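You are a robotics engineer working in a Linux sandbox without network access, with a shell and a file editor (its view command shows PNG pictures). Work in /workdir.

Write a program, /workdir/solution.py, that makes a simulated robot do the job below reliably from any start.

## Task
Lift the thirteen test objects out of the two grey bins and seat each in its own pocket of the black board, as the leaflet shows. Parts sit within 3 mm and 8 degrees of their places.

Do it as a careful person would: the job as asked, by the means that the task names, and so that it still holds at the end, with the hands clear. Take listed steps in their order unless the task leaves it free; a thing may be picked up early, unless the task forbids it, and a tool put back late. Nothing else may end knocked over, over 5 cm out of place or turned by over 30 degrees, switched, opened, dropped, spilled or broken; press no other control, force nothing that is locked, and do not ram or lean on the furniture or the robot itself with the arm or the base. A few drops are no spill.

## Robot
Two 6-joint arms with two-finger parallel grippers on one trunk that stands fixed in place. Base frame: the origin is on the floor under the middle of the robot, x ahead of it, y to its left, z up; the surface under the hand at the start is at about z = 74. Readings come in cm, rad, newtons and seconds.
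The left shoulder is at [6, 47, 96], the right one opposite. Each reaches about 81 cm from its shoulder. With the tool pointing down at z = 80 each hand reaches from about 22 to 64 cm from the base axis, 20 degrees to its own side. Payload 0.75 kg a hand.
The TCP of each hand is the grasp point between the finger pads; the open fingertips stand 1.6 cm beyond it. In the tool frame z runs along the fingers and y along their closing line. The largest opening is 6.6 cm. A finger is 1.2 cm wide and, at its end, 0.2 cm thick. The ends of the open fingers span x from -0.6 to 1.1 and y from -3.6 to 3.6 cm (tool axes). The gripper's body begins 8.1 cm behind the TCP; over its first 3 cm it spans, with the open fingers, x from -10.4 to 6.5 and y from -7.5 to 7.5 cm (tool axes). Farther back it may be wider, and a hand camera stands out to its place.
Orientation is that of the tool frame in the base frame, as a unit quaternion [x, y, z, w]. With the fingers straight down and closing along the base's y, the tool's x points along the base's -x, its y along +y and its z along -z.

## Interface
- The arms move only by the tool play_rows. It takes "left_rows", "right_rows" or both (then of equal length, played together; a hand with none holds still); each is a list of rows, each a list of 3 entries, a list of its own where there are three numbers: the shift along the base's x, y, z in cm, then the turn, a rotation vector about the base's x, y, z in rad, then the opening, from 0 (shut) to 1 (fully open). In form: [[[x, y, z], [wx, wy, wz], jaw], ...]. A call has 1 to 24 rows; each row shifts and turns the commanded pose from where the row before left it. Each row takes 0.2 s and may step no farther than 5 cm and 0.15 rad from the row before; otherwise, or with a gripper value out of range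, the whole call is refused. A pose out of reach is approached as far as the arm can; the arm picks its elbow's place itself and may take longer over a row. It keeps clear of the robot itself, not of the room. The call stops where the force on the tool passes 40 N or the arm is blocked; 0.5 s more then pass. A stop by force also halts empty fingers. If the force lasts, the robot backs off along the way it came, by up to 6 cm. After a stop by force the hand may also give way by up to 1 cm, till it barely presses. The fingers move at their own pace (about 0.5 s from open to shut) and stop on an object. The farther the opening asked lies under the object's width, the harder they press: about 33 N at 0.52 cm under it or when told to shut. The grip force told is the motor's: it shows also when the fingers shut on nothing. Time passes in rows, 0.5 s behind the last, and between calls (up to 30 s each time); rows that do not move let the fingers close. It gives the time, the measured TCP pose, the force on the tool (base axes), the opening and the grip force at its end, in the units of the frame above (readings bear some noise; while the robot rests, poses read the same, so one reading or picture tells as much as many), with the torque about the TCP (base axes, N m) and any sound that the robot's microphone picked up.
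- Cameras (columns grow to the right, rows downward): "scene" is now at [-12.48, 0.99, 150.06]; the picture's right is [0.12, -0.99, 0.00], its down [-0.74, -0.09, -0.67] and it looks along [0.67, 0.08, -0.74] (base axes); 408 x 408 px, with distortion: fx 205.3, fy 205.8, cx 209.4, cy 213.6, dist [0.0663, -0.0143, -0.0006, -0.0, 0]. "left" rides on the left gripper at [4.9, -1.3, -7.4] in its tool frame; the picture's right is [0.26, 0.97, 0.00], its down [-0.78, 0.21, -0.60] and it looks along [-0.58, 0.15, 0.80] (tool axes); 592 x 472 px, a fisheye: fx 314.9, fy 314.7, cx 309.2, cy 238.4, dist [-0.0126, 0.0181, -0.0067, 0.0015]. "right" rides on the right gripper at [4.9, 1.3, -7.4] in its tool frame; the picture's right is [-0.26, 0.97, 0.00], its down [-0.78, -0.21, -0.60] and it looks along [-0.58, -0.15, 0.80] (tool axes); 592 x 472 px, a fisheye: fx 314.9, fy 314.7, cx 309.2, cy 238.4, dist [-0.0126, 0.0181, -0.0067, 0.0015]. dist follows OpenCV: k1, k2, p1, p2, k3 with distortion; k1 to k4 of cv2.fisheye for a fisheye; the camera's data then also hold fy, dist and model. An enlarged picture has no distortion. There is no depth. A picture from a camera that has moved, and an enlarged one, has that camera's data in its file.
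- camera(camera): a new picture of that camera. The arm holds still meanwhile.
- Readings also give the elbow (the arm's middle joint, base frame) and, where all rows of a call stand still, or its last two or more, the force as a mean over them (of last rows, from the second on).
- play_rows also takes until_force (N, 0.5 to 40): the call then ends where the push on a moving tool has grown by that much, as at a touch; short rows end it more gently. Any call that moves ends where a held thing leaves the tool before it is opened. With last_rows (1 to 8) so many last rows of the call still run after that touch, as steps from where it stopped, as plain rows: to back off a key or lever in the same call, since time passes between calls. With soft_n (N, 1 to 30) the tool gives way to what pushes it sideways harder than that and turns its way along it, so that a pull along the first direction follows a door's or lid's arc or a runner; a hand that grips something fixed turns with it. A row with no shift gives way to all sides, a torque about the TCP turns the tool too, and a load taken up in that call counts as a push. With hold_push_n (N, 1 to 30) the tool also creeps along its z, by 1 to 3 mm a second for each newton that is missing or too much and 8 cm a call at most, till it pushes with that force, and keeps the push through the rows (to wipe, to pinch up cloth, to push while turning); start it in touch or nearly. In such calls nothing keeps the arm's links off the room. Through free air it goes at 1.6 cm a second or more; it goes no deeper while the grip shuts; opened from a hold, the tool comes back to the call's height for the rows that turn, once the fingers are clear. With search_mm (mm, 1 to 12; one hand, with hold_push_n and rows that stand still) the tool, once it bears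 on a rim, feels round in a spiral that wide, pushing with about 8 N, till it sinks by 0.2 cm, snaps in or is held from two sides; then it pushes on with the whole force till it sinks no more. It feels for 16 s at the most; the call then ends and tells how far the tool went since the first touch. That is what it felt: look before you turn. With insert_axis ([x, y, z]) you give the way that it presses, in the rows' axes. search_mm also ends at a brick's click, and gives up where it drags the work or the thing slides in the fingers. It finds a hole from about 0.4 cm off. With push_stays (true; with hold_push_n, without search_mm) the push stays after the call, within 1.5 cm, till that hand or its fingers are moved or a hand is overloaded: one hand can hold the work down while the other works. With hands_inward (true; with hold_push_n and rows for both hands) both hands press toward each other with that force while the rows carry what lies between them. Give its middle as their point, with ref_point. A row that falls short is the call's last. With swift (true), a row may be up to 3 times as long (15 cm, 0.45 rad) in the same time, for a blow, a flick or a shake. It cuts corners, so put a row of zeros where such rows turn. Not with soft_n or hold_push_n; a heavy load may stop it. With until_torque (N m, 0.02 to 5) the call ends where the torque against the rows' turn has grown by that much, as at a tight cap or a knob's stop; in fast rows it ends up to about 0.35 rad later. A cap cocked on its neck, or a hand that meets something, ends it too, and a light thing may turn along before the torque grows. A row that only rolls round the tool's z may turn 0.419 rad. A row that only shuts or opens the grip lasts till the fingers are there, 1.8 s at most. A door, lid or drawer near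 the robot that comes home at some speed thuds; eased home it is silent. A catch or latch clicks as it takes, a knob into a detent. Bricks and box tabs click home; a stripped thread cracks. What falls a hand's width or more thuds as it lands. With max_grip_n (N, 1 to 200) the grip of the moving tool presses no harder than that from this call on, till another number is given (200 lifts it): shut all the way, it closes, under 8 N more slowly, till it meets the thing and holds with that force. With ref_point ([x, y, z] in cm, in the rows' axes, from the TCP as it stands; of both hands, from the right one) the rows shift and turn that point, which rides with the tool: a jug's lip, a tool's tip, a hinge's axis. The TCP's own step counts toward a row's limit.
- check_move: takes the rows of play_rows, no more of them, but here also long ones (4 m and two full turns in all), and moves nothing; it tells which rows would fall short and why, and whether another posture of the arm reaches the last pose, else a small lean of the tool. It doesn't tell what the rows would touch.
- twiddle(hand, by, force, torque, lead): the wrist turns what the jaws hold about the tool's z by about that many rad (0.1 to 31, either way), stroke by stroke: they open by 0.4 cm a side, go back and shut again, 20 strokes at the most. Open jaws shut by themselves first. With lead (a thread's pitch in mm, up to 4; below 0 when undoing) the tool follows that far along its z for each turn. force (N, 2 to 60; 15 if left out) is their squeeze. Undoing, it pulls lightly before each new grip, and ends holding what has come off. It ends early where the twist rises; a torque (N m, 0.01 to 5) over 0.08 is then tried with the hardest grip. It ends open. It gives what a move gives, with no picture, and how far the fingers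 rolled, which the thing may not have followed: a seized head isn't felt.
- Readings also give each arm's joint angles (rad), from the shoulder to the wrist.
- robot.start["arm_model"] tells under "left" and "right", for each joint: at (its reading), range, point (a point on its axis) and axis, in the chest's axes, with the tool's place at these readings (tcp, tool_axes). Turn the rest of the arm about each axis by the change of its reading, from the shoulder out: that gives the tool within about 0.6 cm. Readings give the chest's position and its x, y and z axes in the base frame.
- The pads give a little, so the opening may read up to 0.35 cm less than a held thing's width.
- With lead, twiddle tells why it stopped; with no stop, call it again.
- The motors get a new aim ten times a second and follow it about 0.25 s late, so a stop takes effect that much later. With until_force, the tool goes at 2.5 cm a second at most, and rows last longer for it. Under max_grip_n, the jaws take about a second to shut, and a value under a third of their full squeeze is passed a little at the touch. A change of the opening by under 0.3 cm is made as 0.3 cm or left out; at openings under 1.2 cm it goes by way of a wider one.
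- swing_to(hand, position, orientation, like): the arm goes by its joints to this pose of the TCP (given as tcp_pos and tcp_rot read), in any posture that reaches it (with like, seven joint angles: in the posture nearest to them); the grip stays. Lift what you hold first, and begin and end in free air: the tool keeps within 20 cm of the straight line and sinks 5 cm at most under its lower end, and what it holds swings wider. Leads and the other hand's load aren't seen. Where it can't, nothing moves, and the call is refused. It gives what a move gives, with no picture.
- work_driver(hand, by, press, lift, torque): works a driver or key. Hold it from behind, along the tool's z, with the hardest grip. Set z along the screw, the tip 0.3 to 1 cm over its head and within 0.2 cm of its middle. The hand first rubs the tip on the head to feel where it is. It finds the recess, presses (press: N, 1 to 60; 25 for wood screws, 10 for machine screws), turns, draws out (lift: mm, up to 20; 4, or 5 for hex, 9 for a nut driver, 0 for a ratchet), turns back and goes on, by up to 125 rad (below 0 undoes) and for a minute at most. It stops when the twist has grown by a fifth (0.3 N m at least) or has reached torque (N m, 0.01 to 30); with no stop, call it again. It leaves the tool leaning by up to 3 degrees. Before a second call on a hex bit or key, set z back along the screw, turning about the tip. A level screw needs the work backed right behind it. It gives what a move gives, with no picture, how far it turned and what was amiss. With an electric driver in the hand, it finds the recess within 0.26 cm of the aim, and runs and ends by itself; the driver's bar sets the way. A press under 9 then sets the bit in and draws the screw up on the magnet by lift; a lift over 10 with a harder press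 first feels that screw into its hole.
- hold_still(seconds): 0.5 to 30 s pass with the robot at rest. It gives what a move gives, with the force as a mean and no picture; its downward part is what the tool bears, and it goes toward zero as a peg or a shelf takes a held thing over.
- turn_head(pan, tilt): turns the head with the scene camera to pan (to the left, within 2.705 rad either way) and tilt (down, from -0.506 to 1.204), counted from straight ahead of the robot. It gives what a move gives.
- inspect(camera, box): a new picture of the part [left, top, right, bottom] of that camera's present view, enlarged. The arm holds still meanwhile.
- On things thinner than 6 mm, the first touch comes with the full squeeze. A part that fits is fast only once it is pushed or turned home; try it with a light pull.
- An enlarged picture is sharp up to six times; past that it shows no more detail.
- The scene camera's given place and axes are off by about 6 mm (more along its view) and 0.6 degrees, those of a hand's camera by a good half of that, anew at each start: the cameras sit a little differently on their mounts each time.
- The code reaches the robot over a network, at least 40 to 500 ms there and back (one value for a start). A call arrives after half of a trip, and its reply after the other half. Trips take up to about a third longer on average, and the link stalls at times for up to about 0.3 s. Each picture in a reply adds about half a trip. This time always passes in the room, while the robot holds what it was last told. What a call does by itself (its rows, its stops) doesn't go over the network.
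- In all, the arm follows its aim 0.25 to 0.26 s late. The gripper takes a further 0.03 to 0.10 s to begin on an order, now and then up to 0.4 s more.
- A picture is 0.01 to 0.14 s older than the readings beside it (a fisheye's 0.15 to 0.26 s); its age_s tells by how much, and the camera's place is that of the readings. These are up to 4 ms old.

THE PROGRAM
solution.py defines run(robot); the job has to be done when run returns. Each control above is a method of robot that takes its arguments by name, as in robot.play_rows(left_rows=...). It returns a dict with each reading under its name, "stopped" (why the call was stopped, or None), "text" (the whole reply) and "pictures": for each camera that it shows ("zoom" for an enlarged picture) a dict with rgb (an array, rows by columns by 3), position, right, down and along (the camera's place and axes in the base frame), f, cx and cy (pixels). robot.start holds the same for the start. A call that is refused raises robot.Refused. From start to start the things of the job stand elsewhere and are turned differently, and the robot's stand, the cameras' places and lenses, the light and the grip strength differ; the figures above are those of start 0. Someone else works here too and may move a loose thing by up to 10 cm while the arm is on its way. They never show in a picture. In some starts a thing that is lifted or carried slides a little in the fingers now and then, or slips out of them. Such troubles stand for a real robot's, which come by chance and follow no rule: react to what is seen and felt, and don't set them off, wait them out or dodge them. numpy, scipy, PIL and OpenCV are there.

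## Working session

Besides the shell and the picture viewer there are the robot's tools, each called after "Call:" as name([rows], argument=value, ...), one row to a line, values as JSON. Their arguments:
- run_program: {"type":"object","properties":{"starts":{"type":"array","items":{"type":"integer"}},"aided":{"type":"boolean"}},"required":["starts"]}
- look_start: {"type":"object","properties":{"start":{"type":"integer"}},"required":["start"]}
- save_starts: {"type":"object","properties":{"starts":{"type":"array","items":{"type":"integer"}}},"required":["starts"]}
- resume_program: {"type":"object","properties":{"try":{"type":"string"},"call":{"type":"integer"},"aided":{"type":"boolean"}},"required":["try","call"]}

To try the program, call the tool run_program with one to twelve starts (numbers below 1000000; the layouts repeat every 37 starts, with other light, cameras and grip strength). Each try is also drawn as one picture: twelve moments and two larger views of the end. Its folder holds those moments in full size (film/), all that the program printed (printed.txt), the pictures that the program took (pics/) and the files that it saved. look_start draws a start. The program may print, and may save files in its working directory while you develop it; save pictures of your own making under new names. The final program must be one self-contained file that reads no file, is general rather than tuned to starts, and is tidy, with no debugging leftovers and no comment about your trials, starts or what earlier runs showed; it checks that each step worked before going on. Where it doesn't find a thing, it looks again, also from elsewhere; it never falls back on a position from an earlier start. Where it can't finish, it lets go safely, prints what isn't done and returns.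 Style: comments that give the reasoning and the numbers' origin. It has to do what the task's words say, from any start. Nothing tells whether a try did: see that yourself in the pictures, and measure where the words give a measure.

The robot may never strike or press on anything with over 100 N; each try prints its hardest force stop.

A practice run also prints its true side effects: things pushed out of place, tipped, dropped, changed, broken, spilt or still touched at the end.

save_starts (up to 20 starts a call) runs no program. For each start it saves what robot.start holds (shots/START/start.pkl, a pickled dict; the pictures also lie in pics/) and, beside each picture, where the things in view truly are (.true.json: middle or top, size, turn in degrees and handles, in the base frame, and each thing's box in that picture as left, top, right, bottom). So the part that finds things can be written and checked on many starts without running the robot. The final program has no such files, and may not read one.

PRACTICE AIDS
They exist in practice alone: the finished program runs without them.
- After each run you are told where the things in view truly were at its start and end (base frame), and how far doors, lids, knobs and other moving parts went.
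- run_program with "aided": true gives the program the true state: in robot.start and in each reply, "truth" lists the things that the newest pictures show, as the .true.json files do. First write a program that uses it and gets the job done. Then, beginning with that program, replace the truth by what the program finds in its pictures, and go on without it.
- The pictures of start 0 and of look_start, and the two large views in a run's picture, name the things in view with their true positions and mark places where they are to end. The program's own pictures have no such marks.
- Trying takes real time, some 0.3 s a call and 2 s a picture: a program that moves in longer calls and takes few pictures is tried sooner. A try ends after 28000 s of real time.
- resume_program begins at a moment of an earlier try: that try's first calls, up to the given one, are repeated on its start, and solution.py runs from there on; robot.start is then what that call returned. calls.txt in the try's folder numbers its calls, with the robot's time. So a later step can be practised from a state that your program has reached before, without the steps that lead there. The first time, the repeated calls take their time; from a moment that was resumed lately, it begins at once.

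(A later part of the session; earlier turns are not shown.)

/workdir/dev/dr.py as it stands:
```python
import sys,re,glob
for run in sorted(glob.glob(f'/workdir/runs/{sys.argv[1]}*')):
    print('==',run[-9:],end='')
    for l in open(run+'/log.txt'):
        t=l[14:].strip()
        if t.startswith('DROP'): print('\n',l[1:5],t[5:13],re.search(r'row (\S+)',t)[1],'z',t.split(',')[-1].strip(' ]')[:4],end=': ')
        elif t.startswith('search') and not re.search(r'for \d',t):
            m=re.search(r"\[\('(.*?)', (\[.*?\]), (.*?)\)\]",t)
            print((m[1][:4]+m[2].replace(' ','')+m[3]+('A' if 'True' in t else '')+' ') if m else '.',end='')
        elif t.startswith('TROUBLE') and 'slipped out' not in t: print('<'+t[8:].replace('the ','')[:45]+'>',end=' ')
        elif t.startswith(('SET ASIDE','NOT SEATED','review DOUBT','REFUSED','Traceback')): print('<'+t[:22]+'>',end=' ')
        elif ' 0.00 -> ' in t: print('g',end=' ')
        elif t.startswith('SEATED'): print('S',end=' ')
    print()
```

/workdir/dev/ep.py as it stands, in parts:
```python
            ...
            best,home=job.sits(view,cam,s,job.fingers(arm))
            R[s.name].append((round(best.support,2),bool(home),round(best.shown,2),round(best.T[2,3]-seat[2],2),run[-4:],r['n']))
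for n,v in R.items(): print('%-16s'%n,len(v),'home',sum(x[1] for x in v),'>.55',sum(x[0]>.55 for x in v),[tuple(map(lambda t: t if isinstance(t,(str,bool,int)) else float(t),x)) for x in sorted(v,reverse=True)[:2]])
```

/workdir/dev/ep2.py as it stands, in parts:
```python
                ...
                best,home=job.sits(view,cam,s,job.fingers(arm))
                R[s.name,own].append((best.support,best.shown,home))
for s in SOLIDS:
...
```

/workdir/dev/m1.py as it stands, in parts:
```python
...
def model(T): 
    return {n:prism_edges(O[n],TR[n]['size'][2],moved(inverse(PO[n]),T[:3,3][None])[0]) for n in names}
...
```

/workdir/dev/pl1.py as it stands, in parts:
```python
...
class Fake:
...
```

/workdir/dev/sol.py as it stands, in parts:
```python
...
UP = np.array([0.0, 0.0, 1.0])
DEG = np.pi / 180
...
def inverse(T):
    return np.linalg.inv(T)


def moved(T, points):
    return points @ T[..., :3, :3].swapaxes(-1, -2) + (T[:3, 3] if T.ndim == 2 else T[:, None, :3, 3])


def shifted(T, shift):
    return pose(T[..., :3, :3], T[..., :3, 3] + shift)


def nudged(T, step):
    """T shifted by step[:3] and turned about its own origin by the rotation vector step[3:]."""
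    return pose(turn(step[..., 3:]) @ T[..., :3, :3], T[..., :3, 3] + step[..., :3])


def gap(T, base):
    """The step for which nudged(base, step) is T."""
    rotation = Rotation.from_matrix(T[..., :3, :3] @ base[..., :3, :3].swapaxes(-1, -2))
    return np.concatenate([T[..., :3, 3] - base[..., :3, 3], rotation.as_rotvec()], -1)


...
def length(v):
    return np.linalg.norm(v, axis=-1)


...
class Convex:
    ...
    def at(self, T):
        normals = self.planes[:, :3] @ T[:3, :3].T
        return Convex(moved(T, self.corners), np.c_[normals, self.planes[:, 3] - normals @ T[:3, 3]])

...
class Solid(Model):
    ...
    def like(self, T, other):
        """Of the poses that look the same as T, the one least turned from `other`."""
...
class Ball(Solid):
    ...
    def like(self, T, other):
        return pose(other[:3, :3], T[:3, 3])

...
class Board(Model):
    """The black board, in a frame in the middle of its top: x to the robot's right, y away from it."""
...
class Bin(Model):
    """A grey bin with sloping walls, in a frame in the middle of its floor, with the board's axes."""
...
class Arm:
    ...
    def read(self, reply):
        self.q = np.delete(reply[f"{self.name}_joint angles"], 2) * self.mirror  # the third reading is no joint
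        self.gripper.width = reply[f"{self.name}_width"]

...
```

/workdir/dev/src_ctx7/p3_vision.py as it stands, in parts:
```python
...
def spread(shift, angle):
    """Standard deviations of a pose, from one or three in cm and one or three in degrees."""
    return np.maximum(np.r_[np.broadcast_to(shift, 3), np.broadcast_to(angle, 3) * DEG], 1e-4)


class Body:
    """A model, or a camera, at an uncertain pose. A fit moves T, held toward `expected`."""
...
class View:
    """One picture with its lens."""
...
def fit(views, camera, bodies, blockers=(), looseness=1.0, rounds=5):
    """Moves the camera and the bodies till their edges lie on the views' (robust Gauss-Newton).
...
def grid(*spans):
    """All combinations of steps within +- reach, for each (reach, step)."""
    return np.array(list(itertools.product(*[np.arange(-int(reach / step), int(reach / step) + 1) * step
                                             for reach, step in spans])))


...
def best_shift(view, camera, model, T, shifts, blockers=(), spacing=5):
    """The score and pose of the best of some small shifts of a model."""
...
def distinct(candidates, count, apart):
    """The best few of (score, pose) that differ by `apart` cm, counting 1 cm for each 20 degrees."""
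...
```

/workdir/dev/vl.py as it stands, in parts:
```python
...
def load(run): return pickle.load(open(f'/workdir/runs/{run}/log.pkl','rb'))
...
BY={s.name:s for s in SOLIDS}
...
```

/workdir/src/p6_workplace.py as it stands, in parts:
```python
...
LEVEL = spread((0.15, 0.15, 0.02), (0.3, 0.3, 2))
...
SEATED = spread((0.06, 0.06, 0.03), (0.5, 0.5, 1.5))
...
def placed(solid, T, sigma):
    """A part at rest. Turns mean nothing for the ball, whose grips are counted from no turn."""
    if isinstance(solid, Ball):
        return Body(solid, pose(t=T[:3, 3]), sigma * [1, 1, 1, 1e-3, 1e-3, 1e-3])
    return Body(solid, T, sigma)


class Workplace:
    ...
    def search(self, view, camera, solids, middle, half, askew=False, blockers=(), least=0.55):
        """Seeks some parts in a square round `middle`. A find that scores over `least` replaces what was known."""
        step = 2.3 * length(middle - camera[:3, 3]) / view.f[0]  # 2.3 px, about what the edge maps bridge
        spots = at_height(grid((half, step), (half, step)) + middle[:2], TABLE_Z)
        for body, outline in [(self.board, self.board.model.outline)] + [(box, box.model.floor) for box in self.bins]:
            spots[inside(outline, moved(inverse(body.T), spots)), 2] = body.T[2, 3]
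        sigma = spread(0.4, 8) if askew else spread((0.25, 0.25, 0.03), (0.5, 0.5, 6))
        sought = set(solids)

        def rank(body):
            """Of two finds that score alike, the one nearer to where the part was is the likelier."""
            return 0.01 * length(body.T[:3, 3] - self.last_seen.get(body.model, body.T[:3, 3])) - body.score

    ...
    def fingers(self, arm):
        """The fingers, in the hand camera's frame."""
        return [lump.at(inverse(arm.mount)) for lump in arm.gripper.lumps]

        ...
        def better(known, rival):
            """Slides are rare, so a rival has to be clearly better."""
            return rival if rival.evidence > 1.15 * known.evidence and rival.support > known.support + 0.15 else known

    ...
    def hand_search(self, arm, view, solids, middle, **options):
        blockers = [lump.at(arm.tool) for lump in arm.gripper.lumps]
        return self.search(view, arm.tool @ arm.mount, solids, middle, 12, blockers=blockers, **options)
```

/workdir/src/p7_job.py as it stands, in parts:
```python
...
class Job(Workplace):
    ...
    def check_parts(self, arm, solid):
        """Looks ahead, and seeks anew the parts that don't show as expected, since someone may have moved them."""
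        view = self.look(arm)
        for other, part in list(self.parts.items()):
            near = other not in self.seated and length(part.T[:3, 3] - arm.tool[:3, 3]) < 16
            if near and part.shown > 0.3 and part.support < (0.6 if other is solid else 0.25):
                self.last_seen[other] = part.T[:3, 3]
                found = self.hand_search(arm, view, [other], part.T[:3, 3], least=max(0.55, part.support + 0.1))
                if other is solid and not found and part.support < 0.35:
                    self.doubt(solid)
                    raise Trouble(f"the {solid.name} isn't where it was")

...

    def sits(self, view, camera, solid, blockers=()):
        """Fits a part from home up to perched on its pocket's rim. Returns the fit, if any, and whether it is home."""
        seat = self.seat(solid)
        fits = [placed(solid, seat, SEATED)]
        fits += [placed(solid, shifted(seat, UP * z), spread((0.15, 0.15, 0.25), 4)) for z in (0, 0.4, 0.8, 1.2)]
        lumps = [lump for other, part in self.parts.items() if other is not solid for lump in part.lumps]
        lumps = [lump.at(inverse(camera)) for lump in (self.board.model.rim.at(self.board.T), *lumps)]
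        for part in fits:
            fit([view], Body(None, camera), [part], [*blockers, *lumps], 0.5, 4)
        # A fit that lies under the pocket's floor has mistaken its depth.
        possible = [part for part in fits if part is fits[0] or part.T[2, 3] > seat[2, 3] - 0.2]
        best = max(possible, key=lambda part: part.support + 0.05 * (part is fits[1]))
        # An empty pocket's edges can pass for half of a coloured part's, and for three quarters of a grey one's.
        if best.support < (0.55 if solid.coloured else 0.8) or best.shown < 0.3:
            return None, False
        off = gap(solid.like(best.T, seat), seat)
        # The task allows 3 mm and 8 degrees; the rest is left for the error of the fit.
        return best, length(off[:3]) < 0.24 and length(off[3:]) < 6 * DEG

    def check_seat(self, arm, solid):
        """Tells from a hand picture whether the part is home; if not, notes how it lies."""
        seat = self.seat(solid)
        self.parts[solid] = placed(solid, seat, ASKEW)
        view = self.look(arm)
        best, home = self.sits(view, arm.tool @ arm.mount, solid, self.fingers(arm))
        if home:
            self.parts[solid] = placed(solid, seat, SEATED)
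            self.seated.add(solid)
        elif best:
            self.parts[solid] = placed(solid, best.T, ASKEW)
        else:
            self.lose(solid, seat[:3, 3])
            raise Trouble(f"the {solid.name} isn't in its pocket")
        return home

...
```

Call:
run_program(starts=[1019,1020,1021], aided=true)

```text
start 1019: the program ran to its end; ended at 2019 s after 720 calls; force stops 0; side effects: none; picture: runs/032_start1019/film.png
truly, at the start (base frame, cm): cross block middle [62.1, -37.1, 76.0], turned -67.0 degrees; small skittle middle [63.5, 34.8, 77.6], turned 2.0 degrees; triangle block middle [48.3, -45.7, 76.0], turned 35.0 degrees; oval block middle [47.6, 35.3, 75.9], turned 108.0 degrees; test cube middle [55.5, -37.6, 76.0], turned 155.0 degrees; wooden spool middle [47.6, -31.0, 76.6], turned 128.0 degrees; t-shaped block middle [57.7, 23.1, 76.0], turned -156.0 degrees; wooden ball middle [53.7, 30.4, 76.5], turned -93.0 degrees; test bar middle [56.7, -31.2, 75.9], turned -3.0 degrees; steel cylinder middle [64.3, 22.4, 76.8], turned -109.0 degrees; half-round block middle [47.7, 23.1, 76.0], turned -107.0 degrees; hexagon block middle [53.4, 36.4, 76.1], turned 3.0 degrees; rubber slab middle [57.8, -44.2, 75.8], turned -172.0 degrees
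truly, at the end (base frame, cm): cross block middle [62.0, 5.5, 76.2], turned -90.0 degrees; small skittle middle [62.0, -1.5, 77.8], turned -45.0 degrees; triangle block middle [61.7, -9.0, 76.2], turned 149.0 degrees; oval block middle [62.1, -15.5, 76.1], turned -91.0 degrees; test cube middle [54.9, 9.1, 76.2], turned 0.0 degrees; wooden spool middle [55.0, 2.0, 76.8], turned 145.0 degrees; t-shaped block middle [54.3, -4.9, 76.2], turned -91.0 degrees; wooden ball middle [55.1, -12.1, 76.7], turned -112.0 degrees; test bar middle [55.0, -19.1, 76.1], turned 91.0 degrees; steel cylinder middle [48.0, 5.5, 77.0], turned -121.0 degrees; half-round block middle [48.2, -1.4, 76.2], turned -88.0 degrees; hexagon block middle [48.0, -8.4, 76.3], turned -91.0 degrees; rubber slab middle [48.0, -15.5, 76.0], turned -90.0 degrees
All thirteen parts are seated.

start 1020: the program ran to its end; ended at 2225 s after 735 calls; force stops 0; side effects: none; picture: runs/032_start1020/film.png
truly, at the start (base frame, cm): cross block middle [61.4, -34.2, 76.0], turned -5.0 degrees; small skittle middle [46.6, 20.1, 77.6], turned 16.0 degrees; triangle block middle [54.6, -37.5, 76.0], turned -126.0 degrees; oval block middle [52.8, 35.4, 75.9], turned 9.0 degrees; test cube middle [61.5, -45.6, 76.0], turned -84.0 degrees; wooden spool middle [46.3, -45.7, 76.6], turned -148.0 degrees; t-shaped block middle [52.7, 20.9, 76.0], turned 133.0 degrees; wooden ball middle [59.1, 28.5, 76.5], turned 162.0 degrees; test bar middle [51.9, -30.8, 75.9], turned -20.0 degrees; steel cylinder middle [50.0, 27.2, 76.8], turned 102.0 degrees; half-round block middle [62.8, 21.3, 76.0], turned -53.0 degrees; hexagon block middle [60.1, 35.5, 76.1], turned 150.0 degrees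; rubber slab middle [66.0, -42.6, 75.8], turned 101.0 degrees
truly, at the end (base frame, cm): cross block middle [61.9, 5.4, 76.2], turned 90.0 degrees; small skittle middle [65.4, -0.7, 76.9], turned 137.0 degrees; triangle block middle [61.6, -9.1, 76.2], turned 150.0 degrees; oval block middle [61.9, -15.4, 76.1], turned 90.0 degrees; test cube middle [55.0, 9.0, 76.2], turned 91.0 degrees; wooden spool middle [55.1, 2.1, 76.8], turned -144.0 degrees; t-shaped block middle [54.2, -5.1, 76.2], turned -90.0 degrees; wooden ball middle [54.9, -12.1, 76.7], turned 165.0 degrees; test bar middle [55.1, -19.1, 76.1], turned 90.0 degrees; steel cylinder middle [48.0, 5.5, 77.0], turned 163.0 degrees; half-round block middle [48.2, -1.5, 76.2], turned -89.0 degrees; hexagon block middle [48.0, -8.5, 76.3], turned 90.0 degrees; rubber slab middle [48.0, -15.5, 76.0], turned 90.0 degrees
Not done: the small skittle isn't in its pocket (no grip takes the small skittle to its pocket).

start 1021: the program ran to its end; ended at 2480 s after 820 calls; force stops 0; side effects: none; picture: runs/032_start1021/film.png
truly, at the start (base frame, cm): cross block middle [63.4, -32.1, 76.0], turned -45.0 degrees; small skittle middle [57.5, 31.2, 77.6], turned 41.0 degrees; triangle block middle [47.7, -33.5, 76.0], turned 25.0 degrees; oval block middle [46.8, 33.7, 75.9], turned -5.0 degrees; test cube middle [55.9, -32.9, 76.0], turned -131.0 degrees; wooden spool middle [45.3, -40.8, 76.6], turned 172.0 degrees; t-shaped block middle [47.8, 27.1, 76.0], turned 28.0 degrees; wooden ball middle [65.5, 42.0, 76.5], turned 65.0 degrees; test bar middle [46.5, -27.0, 75.9], turned 178.0 degrees; steel cylinder middle [58.7, 26.2, 76.8], turned 35.0 degrees; half-round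 block middle [65.0, 34.3, 76.0], turned -82.0 degrees; hexagon block middle [48.8, 41.9, 76.1], turned -5.0 degrees; rubber slab middle [62.3, -39.7, 75.8], turned -124.0 degrees
truly, at the end (base frame, cm): cross block middle [62.1, 10.4, 76.2], turned 0.0 degrees; small skittle middle [62.0, 3.5, 77.8], turned 69.0 degrees; triangle block middle [61.8, -4.0, 76.2], turned 150.0 degrees; oval block middle [61.9, -10.5, 76.1], turned -90.0 degrees; test cube middle [54.9, 14.1, 76.2], turned 0.0 degrees; wooden spool middle [54.9, 7.0, 76.8], turned -169.0 degrees; t-shaped block middle [54.2, -0.4, 76.9], turned -88.0 degrees; wooden ball middle [55.2, -7.0, 76.7], turned 19.0 degrees; test bar middle [55.0, -14.0, 76.1], turned -89.0 degrees; steel cylinder middle [48.0, 10.5, 77.0], turned 110.0 degrees; half-round block middle [48.1, 3.4, 76.2], turned -91.0 degrees; hexagon block middle [48.0, -3.5, 76.3], turned -30.0 degrees; rubber slab middle [48.1, -11.1, 76.6], turned -90.0 degrees
Not done: the t-shaped block isn't in its pocket (the t-shaped block can't be found).
Not done: the rubber slab isn't in its pocket (no grip takes the rubber slab to its pocket).
```

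```bash
cd /workdir; python dev/dr.py 032 | cut -c1-230 | grep -v ': S g* *$' | sed "s/isn't in its pocket/notin/g; s/no grip takes/NG/g; s/ to its pocket//g"
```

```text
== start1019stee[62.8,21.7,76.8]1.0 g g 
   57 oval blo 0.8/0 z 79.7: g <NOT SEATED oval block > <oval block notin> .oval[59.9,-16.6,77.9]0.68A ...g <fingers didn't close on oval block as expecte> .<grip planned for oval block no longer suits> g .g <NOT SEA
  139 triangle 0.4/0 z 79.7: g S S g g 
  186 small sk 0.8/0 z 79.7: g S S g g 
  236 cross bl 0.4/0 z 79.5: g S S g 
  262 test bar 0.1/0 z 79.8: g S S g g 
  313 wooden b 1.3/0 z 79.6: g S S g g 
  360 t-shaped 1.3/0 z 79.8: g <NOT SEATED t-shaped bl> <t-shaped block notin> t-sh[54.6,-5.1,77.4]1.0 g S g 
  405 wooden s 0.4/0 z 81.3: g <NOT SEATED wooden spoo> <wooden spool notin> .......................wood[54.0,1.3,78.1]0.41A .<grip planned for wooden spool no longer suits> g g S g g 
  535 test cub 0.4/0 z 79.7: g S S g 
  562 rubber s 1.3/0 z 79.6: g <NOT SEATED rubber slab> <rubber slab notin> rubb[45.7,-15.0,77.2]1.0 g S g 
  609 hexagon  0.1/0 z 79.8: g S S g 
  637 half-rou 1.3/0 z 79.7: g <NOT SEATED half-round > <half-round block notin> half[45.0,-2.2,77.4]1.0 g S g 
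  687 steel cy 1.3/0 z 80.9: g <NOT SEATED steel cylin> <steel cylinder notin> stee[47.2,6.1,78.2]1.0 g S 
== start1020g g 
   57 oval blo 0.8/0 z 79.8: g <NOT SEATED oval block > <oval block notin> .oval[62.1,-14.6,76.8]0.19A g S g 
  104 triangle 1.3/0 z 79.9: g <NOT SEATED triangle bl> <triangle block notin> tria[63.3,-8.0,77.4]1.0 g S g g 
  174 small sk 1.3/0 z 79.8: g <NOT SEATED small skitt> <small skittle notin> smal[65.5,-0.5,77.1]-0.0 ..<small skittle isn't where it was> <NOT SEATED small skitt> <small skittle notin> .smal[65.6,-0.1
  244 cross bl 0.1/0 z 79.6: g S S .<small skittle isn't where it was> <NOT SEATED small skitt> <small skittle notin> smal[65.4,0.1,77.2]-0.0 .<small skittle isn't where it was> <NOT SEATED small skitt> <small skittl
  301 test bar 0.4/0 z 79.2: g <NOT SEATED test bar su> <NOT SEATED test bar su> g S g g 
  372 wooden b 0.4/0 z 79.3: g S S g g 
  420 t-shaped 0.8/0 z 79.7: g S S g 
  444 wooden s 1.3/0 z 81.3: g <NOT SEATED wooden spoo> <wooden spool notin> .wood[54.1,1.9,77.2]0.42A g S g g 
  517 test cub 0.1/0 z 79.5: g S S <NG rubber slab> rubb[82.9,-31.4,76.5]0.0 g 
  548 hexagon  0.8/0 z 80.0: g <NOT SEATED hexagon blo> <hexagon block notin> .hexa[48.2,-8.6,77.1]0.56A g S g 
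  606 half-rou 0.1/0 z 79.9: g S S g 
  635 steel cy 1.3/0 z 81.1: g <NOT SEATED steel cylin> <steel cylinder notin> stee[49.5,5.8,78.2]1.0 g S <NG rubber slab> rubb[91.7,-29.5,76.5]-0.0 <NG small skittle
  723 rubber s 0.1/0 z 79.8: g S S 
== start1021g g 
   57 oval blo 1.3/0 z 79.7: g <NOT SEATED oval block > <oval block notin> .oval[61.4,-11.6,76.7]0.74A g g S g 
  120 triangle 1.3/0 z 79.6: g S S g 
  146 small sk 0.8/0 z 80.1: g <NOT SEATED small skitt> <small skittle notin> smal[62.3,0.9,77.2]0.01 g smal[35.5,0.3,75.3]0.0 g S g g 
  237 cross bl 0.4/0 z 79.7: g <NOT SEATED cross block> g S g 
  286 test bar 0.8/0 z 79.8: g <NOT SEATED test bar su> <NOT SEATED test bar su> g S g 
  338 wooden b 0.1/0 z 79.6: g S S g 
  367 t-shaped 0.8/0 z 80.0: g <NOT SEATED t-shaped bl> <t-shaped block notin> ......................................<t-shaped block can't be found> g g 
  458 wooden s 0.4/0 z 81.0: g S S g g 
  505 test cub 0.1/0 z 79.4: g <NOT SEATED test cube s> <NOT SEATED test cube s> <grip planned for test cube no longer suits> <NOT SEATED test cube s> .g S <t-shaped block can't be found> .g 
  554 rubber s 0.8/0 z 80.0: g <NOT SEATED rubber slab> <rubber slab notin> rubb[47.7,-12.1,77.2]1.0 rubb[47.6,-12.3,78.3]-0.0 <grip planned for rubber slab no longer suits> .<rubber slab isn't where it was> <NOT SEA
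  608 hexagon  0.8/0 z 80.2: g <NOT SEATED hexagon blo> <hexagon block notin> .hexa[47.8,-4.4,77.2]0.86A g S g 
  658 half-rou 0.4/0 z 79.5: g S S g 
  681 steel cy 0.4/0 z 80.7: g S S <NG rubber slab> <NOT SEATED t-shaped bl> <t-shaped block notin> .......................................rubb[70.1,-11.9,76.4]0.19A <t-shaped block can't be 
```

```bash
cd /workdir; grep -n "slab\|rubber" runs/032_start1020/log.txt | cut -c1-170 | awk '!/PICK/ || !seen[$2]++' | head -40 | sed -E 's/^[0-9]+://; s/ lean.*//' ; grep -o "rub[0-9]*" runs/032_start1020/log.txt | grep "[0-9]" | head -20 | tr '\n' ' '; python - <<'E'
import pickle,numpy as np
D=pickle.load(open('runs/032_start1020/data.pkl','rb')); last=None
for r in D:
    if 'state' in r and 'rubber slab' in r['state']['parts']:
        T=r['state']['parts']['rubber slab'][0]; p=T[:3,3].round(0).tolist()
        if p!=last: print(r['kind'],r.get('n'),T[:3,3].round(1),T[:3,2].round(2)); last=p
E
```

```text
[ 211  660.5] search 80 14.8s for rubber slab ()  [('rubber s', [77.2, -29.9, 76.5], -0.01)] 13
[ 526 1581.8] PICK rubber slab cost 1000.0 w 1.4 right at [ 77.54 -27.9   76.21]
[ 526 1581.8] TROUBLE no grip takes the rubber slab to its pocket
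[ 531 1603.1] search 191 10.1s for rubber slab () False [('rubber s', [82.9, -31.4, 76.5], 0.0)] 13
[ 671 1937.5] PICK rubber slab cost 1000.0 w 1.4 right at [ 84.79 -31.29  76.2 ]
[ 671 1937.5] TROUBLE no grip takes the rubber slab to its pocket
[ 677 1960.1] search 244 6.5s for rubber slab () False [('rubber s', [91.7, -29.5, 76.5], -0.0)] 13
[ 692 2047.9] PICK rubber slab cost 1000.0 w 1.4 right at [ 93.62 -29.39  76.2 ]
[ 692 2047.9] TROUBLE no grip takes the rubber slab to its pocket
[ 695 2073.7] search 257 2.6s for rubber slab () False [] 12
[ 695 2073.7] search 258 21.3s for rubber slab () True [('rubber s', [97.3, -25.8, 77.3], 0.73)] 13
[ 695 2073.7] PICK rubber slab cost 1000.0 w 1.4 right at [ 95.86 -25.98  78.53]
[ 695 2073.7] TROUBLE no grip takes the rubber slab to its pocket
[ 699 2109.5] search 259 1.6s for rubber slab (False,)  [] 12
[ 700 2109.5] search 260 1.7s for rubber slab (False,)  [] 12
[ 701 2109.5] search 261 1.5s for rubber slab (False,)  [('rubber s', [66.6, -42.1, 75.8], 1.0)] 13
[ 706 2143.9] PICK rubber slab cost 2.2 w 5.0 right at [ 66.52 -42.09  77.75]
[ 723 2197.4] DROP rubber slab row 0.1/0 at [48.3, -15.25, 79.81]
[ 730 2210.0] SEATED rubber slab sup 0.96 off [ 0.02  0.04 -0.17  0.66 -0.8   0.11] ([48.0, -15.5, 76.0], 90.0, 0)
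[ 730 2210.0] PICK rubber slab cost 0.4 w 1.4 right at [ 48.52 -14.88  77.93]
[ 732 2216.0] SEATED rubber slab sup 1.00 off [-0.01  0.03 -0.09  0.66 -1.67 -0.28] ([48.0, -15.5, 76.0], 90.0, 0)
[ 735 2224.9] review ok rubber slab sup 0.90 off [-0.    0.01 -0.05  0.97 -0.21  0.76] 
rub84 rub87 rub48 rub43 rub84 rub81 rub81 rub82 rub80 rub85 rub78 rub80 rub81 rub63 rub19 rub70 rub71 rub48 rub18 rub0 look 3 [ 66.6 -42.1  75.8] [-0. -0.  1.]
look 81 [ 77.2 -29.9  76.5] [ 0.15  0.99 -0.01]
look 83 [ 77.3 -29.8  76.5] [ 0.1   0.99 -0.  ]
look 192 [ 82.9 -31.4  76.5] [1.   0.04 0.  ]
look 245 [ 91.7 -29.5  76.5] [ 1.    0.06 -0.  ]
look 262 [ 66.6 -42.1  75.8] [-0. -0.  1.]
look 272 [ 48.5 -15.2  76. ] [ 0. -0.  1.]
```

```bash
cd /workdir/runs/032_start1020; python -c "
import cv2,numpy as np
ims=[cv2.resize(cv2.imread(f'look{n:03d}.jpg'),(666,531)) for n in (79,80,191,244)]
cv2.imwrite('/tmp/v.png',np.vstack([np.hstack(ims[:2]),np.hstack(ims[2:])]))"; grep "look 7[789] " log.txt | cut -c1-150
```

```text
[ 206  622.4]   look 77 l jump [ 0.03  0.01  0.04 -0.08 -0.07 -0.  ]  | boa72 bin79 bar83 | 0.4s
[ 211  660.5]   look 79 r jump [ 0.02  0.01  0.07 -0.2   0.14 -0.1 ]  | bin56 spo31 cub96 cro84 rub19 | 0.3s
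```

View /tmp/v.png

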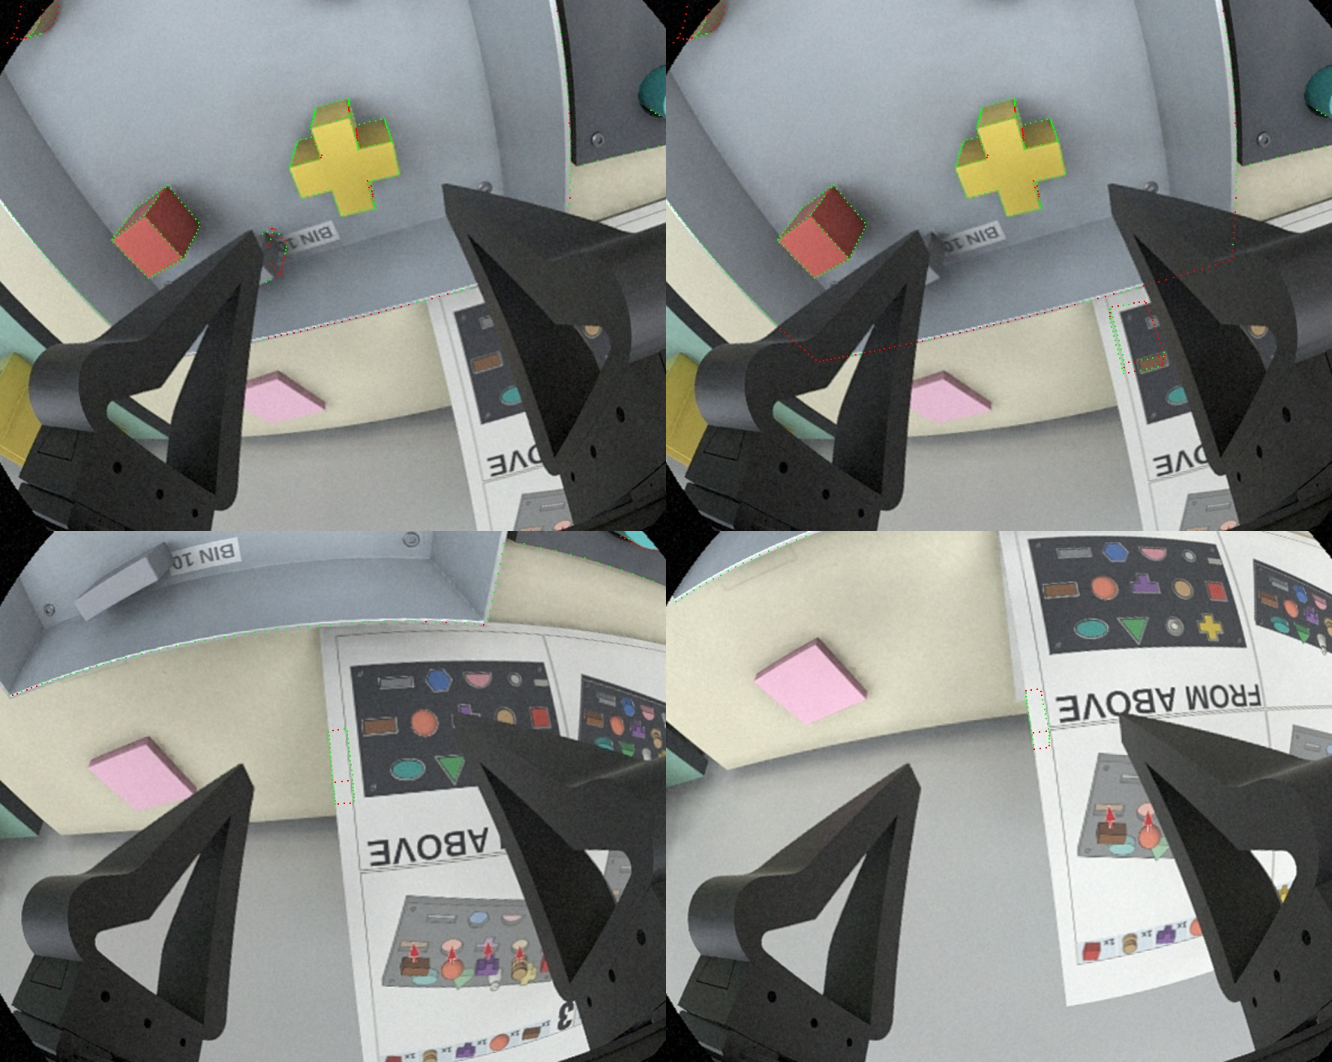

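```bash
cd /workdir; grep "NOT SEATED" runs/032_start102[01]/log.txt | cut -d: -f2 | cut -c1-140 | awk '{k=$5 $6; if(c[k]++<2) print}' | head -30; grep -A14 "DROP t-shaped" runs/032_start1021/log.txt | grep look | cut -c1-40;  grep -A14 "DROP rubber" runs/032_start1021/log.txt | grep look | cut -c1-40; grep -A14 "DROP small" runs/032_start1020/log.txt | grep look | cut -c1-40
```

```text
[  64  159.0] NOT SEATED oval block no fit ([61.6, -15.1, 76.9], -66.0, 78)
[ 111  273.3] NOT SEATED triangle block no fit ([62.6, -9.0, 77.4], 157.0, 0)
[ 181  428.7] NOT SEATED small skittle no fit ([65.4, -0.7, 76.9], 137.0, 115)
[ 190  533.5] NOT SEATED small skittle no fit ([65.4, -0.7, 76.9], 137.0, 115)
[ 308 1068.6] NOT SEATED test bar sup 0.59 off [ 0.14 -0.03  0.24 -3.41 -0.06  5.95] ([55.0, -19.5, 76.7], 90.0, 17)
[ 310 1075.3] NOT SEATED test bar sup 0.81 off [  0.12  -0.35   0.19 -13.21  -0.68   0.77] ([55.0, -19.5, 76.7], 90.0, 17)
[ 454 1409.7] NOT SEATED wooden spool no fit ([53.8, 1.4, 77.0], -25.0, 66)
[ 558 1684.7] NOT SEATED hexagon block no fit ([47.7, -9.0, 77.0], -163.0, 57)
[ 642 1876.4] NOT SEATED steel cylinder no fit ([49.1, 5.5, 78.2], 82.0, 0)
[  64  168.2] NOT SEATED oval block no fit ([61.5, -10.7, 76.8], -87.0, 42)
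[ 244  679.0] NOT SEATED cross block sup 0.82 off [-0.24  0.18  0.91 -0.38 -0.61  0.45] ([61.6, 10.8, 77.4], 1.0, 0)
[ 374  985.8] NOT SEATED t-shaped block no fit ([54.2, -0.4, 76.9], -88.0, 21)
[ 561 1503.1] NOT SEATED rubber slab no fit ([48.1, -11.1, 76.6], -90.0, 16)
[ 570 1557.5] NOT SEATED rubber slab no fit ([48.1, -11.1, 76.6], -90.0, 16)
[ 618 1778.9] NOT SEATED hexagon block no fit ([48.0, -3.5, 77.1], -81.0, 29)
[ 697 1974.5] NOT SEATED t-shaped block no fit ([54.2, -0.4, 76.9], -88.0, 21)
[ 373  985.8]   look 128 l jump [-0.01 -
[ 374  985.8]   look 129 l jump [-0.   -
[ 376  990.2]   look 130 l jump [-0.03 -
[ 560 1503.1]   look 218 r jump [ 0.04  
[ 561 1503.1]   look 219 r jump [-0.    
[ 563 1506.8]   look 220 r jump [ 0.01 -
[ 180  428.7]   look 62 r jump [-0.04 -0
[ 181  428.7]   look 63 r jump [ 0.   -0
[ 183  433.5]   look 64 r jump [ 0.01  0
```

```bash
cd /workdir; sed -n '/^def best_shift/,/^def colour_match/p' src/p3_vision.py | head -32; python - <<'E'
def sub(f,a,b):
    s=open(f).read(); assert s.count(a)==1,(f,a,s.count(a)); open(f,'w').write(s.replace(a,b))
f='src/p7_job.py'
s=open(f).read(); i=s.index('    def sits('); j=s.index('    def check_seat(')
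s=s[:i]+'''    def sits(self, view, camera, solid, blockers=()):
        """Fits a part in its pocket, wedged in it or perched on it. Returns the fit, if any, and whether it is home."""
        seat, rim = self.seat(solid), self.board.model.rim.at(self.board.T)
        lumps = [lump for other, part in self.parts.items() if other is not solid for lump in part.lumps]
        lumps = [*blockers, *[lump.at(inverse(camera)) for lump in (rim, *lumps)]]
        # An empty pocket's edges can pass for half of a coloured part's, and for three quarters of a grey one's.
        least, loose = 0.55 if solid.coloured else 0.8, spread((0.15, 0.15, 0.25), 4)

        def fitted(T, sigma, bonus=0.0):
            part = placed(solid, T, sigma)
            fit([view], Body(None, camera), [part], lumps, 0.5, 4)
            # A fit that lies under the pocket's floor has mistaken its depth.
            possible = part.shown > 0.3 and (sigma is SEATED or part.T[2, 3] > seat[2, 3] - 0.2)
            part.score = possible * (part.support + bonus)
            return part

        def verdict(fits):
            best = max(fits, key=lambda part: part.score)
            off, seen = gap(solid.like(best.T, seat), seat), min(best.score, best.support) > least
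            # The task allows 3 mm and 8 degrees; the rest is left for the error of the fit.
            return best if seen else None, seen and length(off[:3]) < 0.24 and length(off[3:]) < 6 * DEG

        fits = [fitted(seat, SEATED), fitted(seat, loose, 0.05)]
        fits += [fitted(shifted(seat, UP * z), loose) for z in (0.4, 0.8, 1.2)]
        if blockers and not verdict(fits)[1]:
            # A hand camera goes on to sweep leans of up to 30 degrees; of so many poses, one has to be clearly better.
            turns, shifts = grid((30, 10), (30, 10), (10, 10)) * DEG, grid((1, 0.1), (1, 0.1), (0.5, 0.25))
            candidates = [best_shift(view, camera, solid, T, shifts, [rim], 8)
                          for T in nudged(shifted(seat, 0.7 * UP), np.c_[0 * turns, turns])]
            fits += [fitted(T, loose, -0.1) for T in distinct(candidates, 10, 0.4)]
        return verdict(fits)

'''+s[j:]
open(f,'w').write(s)
sub(f,'''                found = self.hand_search(arm, view, [other], part.T[:3, 3], least=max(0.55, part.support + 0.1))
''','''                least = max(0.55 if other.coloured else 0.7, part.support + 0.1)  # much else is grey
                found = self.hand_search(arm, view, [other], part.T[:3, 3], least=least)
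''')
f='src/p6_workplace.py'
sub(f,'''        for body, outline in [(self.board''','''        spots = spots[moved(inverse(self.board.T), spots)[:, 1] < 13]  # farther back is the leaflet, with its pictures
        for body, outline in [(self.board''')
E
./build.sh; cd dev; cat > ep3.py <<'E'
from pl1 import *
np.set_printoptions(linewidth=220,suppress=True,precision=2)
job=Job(Fake(0))
for run in sys.argv[1:]:
    D=pickle.load(open(f'../runs/{run}/data.pkl','rb')); L=open(f'../runs/{run}/log.txt').read().split('\n')
    after={}; cnt={}
    for a,b in zip(L,L[1:]):
        if '] NOT SEATED' in b and ' look ' in a:
            nm=b.split('SEATED ')[1].split(' sup')[0].split(' no fit')[0]; cnt[nm]=cnt.get(nm,0)+1
            if cnt[nm]<=2: after[int(a.split('look')[1].split()[0])]=nm
    for r in D:
        if r['kind']!='look' or r['n'] not in after: continue
        st=r['state']; job.board=Body(Board(),st['board']); job.bins=[Body(Bin(),T) for T in st['bins']]
        job.parts={BY[n]:Body(BY[n],T,LEVEL) for n,(T,_) in st['parts'].items()}
        arm=job.arms[r['arm']=='right']; arm.mount=r['mount']; arm.gripper.width=r['width']; cam=r['after']@r['mount']
        view=View(dict(r['pic'],rgb=cv2.imdecode(r['pic']['rgb'],1))); s=BY[after[r['n']]]; t=time.time()
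        best,home=job.sits(view,cam,s,job.fingers(arm)); tr=r['truth'].get(s.name); seat=job.seat(s)
        txt='none' if best is None else 'sup %.2f off %s tilt %.0f'%(best.support,(best.T-seat)[:3,3],np.degrees(np.arccos(min(1,np.abs(best.T[2,:3]).max()))))
        print(run[-4:],r['n'],s.name[:8],txt,home,'| true',tr and (tr['centre'],tr['tilt']),'%.1fs'%(time.time()-t))
E
python ep3.py 032_start1019 032_start1020 032_start1021
```

```text
def best_shift(view, camera, model, T, shifts, blockers=(), spacing=5):
    """The score and pose of the best of some small shifts of a model."""
    marks = Marks(view, camera, [Body(model, T)], blockers, spacing)
    if len(marks.uv) < 0.3 * marks.totals[0]:
        return 0.0, T
    rates = np.array([view.pixels(camera, marks.points + 0.01 * axis) - marks.uv for axis in np.eye(3)]) / 0.01
    scores = marks.sweep(marks.uv + np.tensordot(shifts, rates, 1)) * min(1, 0.4 + len(marks.uv) / marks.totals[0])
    return scores.max(), shifted(T, shifts[scores.argmax()])


def distinct(candidates, count, apart):
    """The best few of (score, pose) that differ by `apart` cm, counting 1 cm for each 20 degrees."""
    kept = []
    for _, T in sorted(candidates, key=lambda c: -c[0]):
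        if all(np.linalg.norm(gap(T, other) * [1, 1, 1, 3, 3, 3]) > apart for other in kept):
            kept.append(T)
        if len(kept) == count:
            break
    return kept


def find_board(view, camera, board):
    """Sweeps all of the table that both arms reach for the pockets of a board that faces them, then fits it."""
    shifts = at_height(grid((5, 0.5), (5, 0.5)), 0)
    candidates = [best_shift(view, camera, board, flat_pose(x, y, board.TOP_Z, yaw * DEG), shifts, spacing=3)
                  for x in (45, 55, 65) for y in (-20, -10, 0, 10, 20) for yaw in range(-102, -77, 3)]
    bodies = [Body(board, T, spread((0.5, 0.5, 0.5), (0.5, 0.5, 2))) for T in distinct(candidates, 3, 2)]
    for body in bodies:
        fit([view], Body(None, camera), [body])
    return max(bodies, key=lambda body: body.support)


1019 20 oval blo none False | true ([62.5, -15.6, 76.7], 48) 1.0s
1019 48 oval blo sup 0.82 off [-0.   -0.24  0.51] tilt 9 False | true ([62.1, -15.5, 76.1], 0) 1.6s
1019 123 t-shaped sup 0.66 off [1.09 0.47 1.16] tilt 1 False | true ([55.3, -4.6, 77.4], 0) 1.5s
1019 141 wooden s sup 0.74 off [-0.48  0.38  0.12] tilt 36 False | true ([56.5, 1.9, 77.0], 66) 1.7s
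1019 208 rubber s sup 0.90 off [-0.75  1.04  1.14] tilt 1 False | true ([47.2, -14.5, 77.2], 0) 0.6s
1019 234 half-rou sup 0.76 off [-1.16 -0.61  0.48] tilt 6 False | true ([46.7, -1.6, 77.4], 0) 0.6s
1019 252 steel cy sup 0.94 off [-0.46  0.2   0.12] tilt 17 False | true ([48.6, 6.7, 78.2], 0) 0.7s
1020 19 oval blo none False | true ([61.6, -15.1, 76.9], 78) 1.0s
1020 38 triangle sup 0.94 off [0.98 0.2  0.98] tilt 2 False | true ([62.6, -9.0, 77.4], 0) 1.1s
1020 63 small sk none False | true ([65.4, -0.7, 76.9], 115) 1.5s
1020 71 small sk none False | true ([65.4, -0.7, 76.9], 115) 1.1s
1020 117 test bar sup 0.90 off [ 0.07 -0.51  0.54] tilt 16 False | true ([55.0, -19.5, 76.7], 17) 1.2s
1020 118 test bar sup 0.99 off [ 0.08 -0.5   0.52] tilt 16 False | true ([55.0, -19.5, 76.7], 17) 1.4s
1020 163 wooden s none False | true ([53.8, 1.4, 77.0], 66) 1.8s
1020 198 hexagon  sup 0.76 off [-0.4  -0.45  1.1 ] tilt 47 False | true ([47.7, -9.0, 77.0], 57) 0.7s
1020 228 steel cy sup 0.95 off [ 1.17 -0.06  1.12] tilt 1 False | true ([49.1, 5.5, 78.2], 0) 0.6s
1021 19 oval blo sup 0.73 off [-0.96 -0.12  0.96] tilt 40 False | true ([61.5, -10.7, 76.8], 42) 0.6s
1021 52 small sk none False | true ([62.4, 1.9, 77.1], 87) 1.0s
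1021 84 cross bl sup 0.82 off [-0.24  0.18  0.91] tilt 1 False | true ([61.6, 10.8, 77.4], 0) 1.0s
1021 101 test bar sup 0.87 off [0.04 0.23 0.54] tilt 14 False | true ([55.0, -13.7, 76.7], 16) 0.7s
1021 102 test bar sup 0.75 off [ 0.04 -0.05  0.39] tilt 7 False | true ([55.0, -13.7, 76.7], 16) 0.8s
1021 129 t-shaped sup 0.77 off [ 0.03 -0.44  0.58] tilt 21 False | true ([54.2, -0.4, 76.9], 21) 0.9s
1021 198 test cub sup 0.94 off [ 0.19 -0.01  0.3 ] tilt 21 False | true ([55.1, 14.0, 76.7], 23) 0.7s
1021 199 test cub sup 1.00 off [0.16 0.04 0.41] tilt 22 False | true ([55.1, 14.0, 76.7], 23) 0.8s
1021 219 rubber s none False | true ([48.1, -11.1, 76.6], 16) 0.7s
1021 227 rubber s sup 0.90 off [ 0.04 -0.56  0.63] tilt 16 False | true ([48.1, -11.1, 76.6], 16) 0.7s
1021 253 hexagon  sup 0.83 off [-0.05 -0.04  0.85] tilt 31 False | true ([48.0, -3.5, 77.1], 29) 0.7s
1021 283 t-shaped sup 0.76 off [-0.01 -0.39  0.67] tilt 21 False | true ([54.2, -0.4, 76.9], 21) 0.9s
```

```bash
cd /workdir/dev; python - <<'E'
s=open('ep.py').read()
s=s.replace("R[s.name].append((round(best.support,2),bool(home),round(best.shown,2),round(best.T[2,3]-seat[2],2),run[-4:],r['n']))","R[s.name].append((round(best.support,2),bool(home),round(best.shown,2),round(best.T[2,3]-seat[2],2),run[-4:],r['n']) if best else (0,False))")
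open('ep.py','w').write(s)
s=open('ep2.py').read()
s=s.replace("R[s.name,own].append((best.support,best.shown,home))","R[s.name,own].append((best.support,best.shown,home) if best else (0,1,0))")
open('ep2.py','w').write(s)
E
(python ep.py 024_start1000 024_start1001 024_start1002 024_start1003 024_start1004 024_start1005 031_start1015 031_start1039 > /tmp/a.txt & python ep2.py 024_start100{0,1,2,3,4,5,6,7,8,9} 024_start101{0,1} > /tmp/b.txt; wait); cut -c1-140 /tmp/a.txt; cat /tmp/b.txt
```

```text
test bar         21 home 0 >.55 1 [(0.67, False, 0.46, 0.37, '1015', 104), (0, False)]
wooden ball      18 home 0 >.55 0 [(0, False), (0, False)]
rubber slab      30 home 0 >.55 0 [(0, False), (0, False)]
hexagon block    30 home 0 >.55 0 [(0, False), (0, False)]
wooden spool     30 home 0 >.55 11 [(1, False, 0.67, 0.56, '1005', 88), (0.81, False, 0.85, 0.37, '1039', 82)]
test cube        26 home 0 >.55 1 [(0.67, False, 0.62, -0.16, '1015', 91), (0, False)]
steel cylinder   30 home 0 >.55 8 [(1, False, 1.0, -0.17, '1015', 312), (1, False, 0.89, 0.39, '1015', 237)]
cross block      6 home 0 >.55 0 [(0, False), (0, False)]
half-round block 30 home 0 >.55 4 [(0.79, False, 0.38, -0.18, '1001', 88), (0.68, False, 0.56, 0.17, '1015', 232)]
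t-shaped block   15 home 0 >.55 0 [(0, False), (0, False)]
small skittle    4 home 0 >.55 0 [(0, False), (0, False)]
oval block       own n 12 min sup 0.91 shown 0.66 | far n 25 [0.   0.   0.   0.   0.66] home 18
triangle block   own n 12 min sup 0.89 shown 0.72 | far n 25 [0. 0. 0. 0. 0.] home 17
small skittle    own n 12 min sup 0.92 shown 0.75 | far n 25 [0. 0. 0. 0. 0.] home 12
cross block      own n 12 min sup 0.83 shown 0.71 | far n 25 [0. 0. 0. 0. 0.] home 15
test bar         own n 12 min sup 0.89 shown 0.58 | far n 25 [0. 0. 0. 0. 0.] home 14
wooden ball      own n 12 min sup 0.76 shown 0.77 | far n 25 [0. 0. 0. 0. 0.] home 17
t-shaped block   own n 12 min sup 0.81 shown 0.69 | far n 25 [0. 0. 0. 0. 0.] home 9
wooden spool     own n 12 min sup 1.00 shown 0.79 | far n 17 [0. 0. 0. 0. 0.] home 6
test cube        own n 12 min sup 0.97 shown 0.62 | far n 21 [0. 0. 0. 0. 0.] home 15
rubber slab      own n 12 min sup 0.92 shown 0.55 | far n 13 [0.88 0.92 0.93 0.93 0.93] home 13
hexagon block    own n 12 min sup 0.86 shown 0.72 | far n 13 [0.   0.   0.   0.86 0.86] home 10
half-round block own n 12 min sup 0.81 shown 0.54 | far n 4 [0.   0.65 0.91 0.94] home 1
steel cylinder   own n 12 min sup 0.93 shown 0.72 | far n 0 [] home 0
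```

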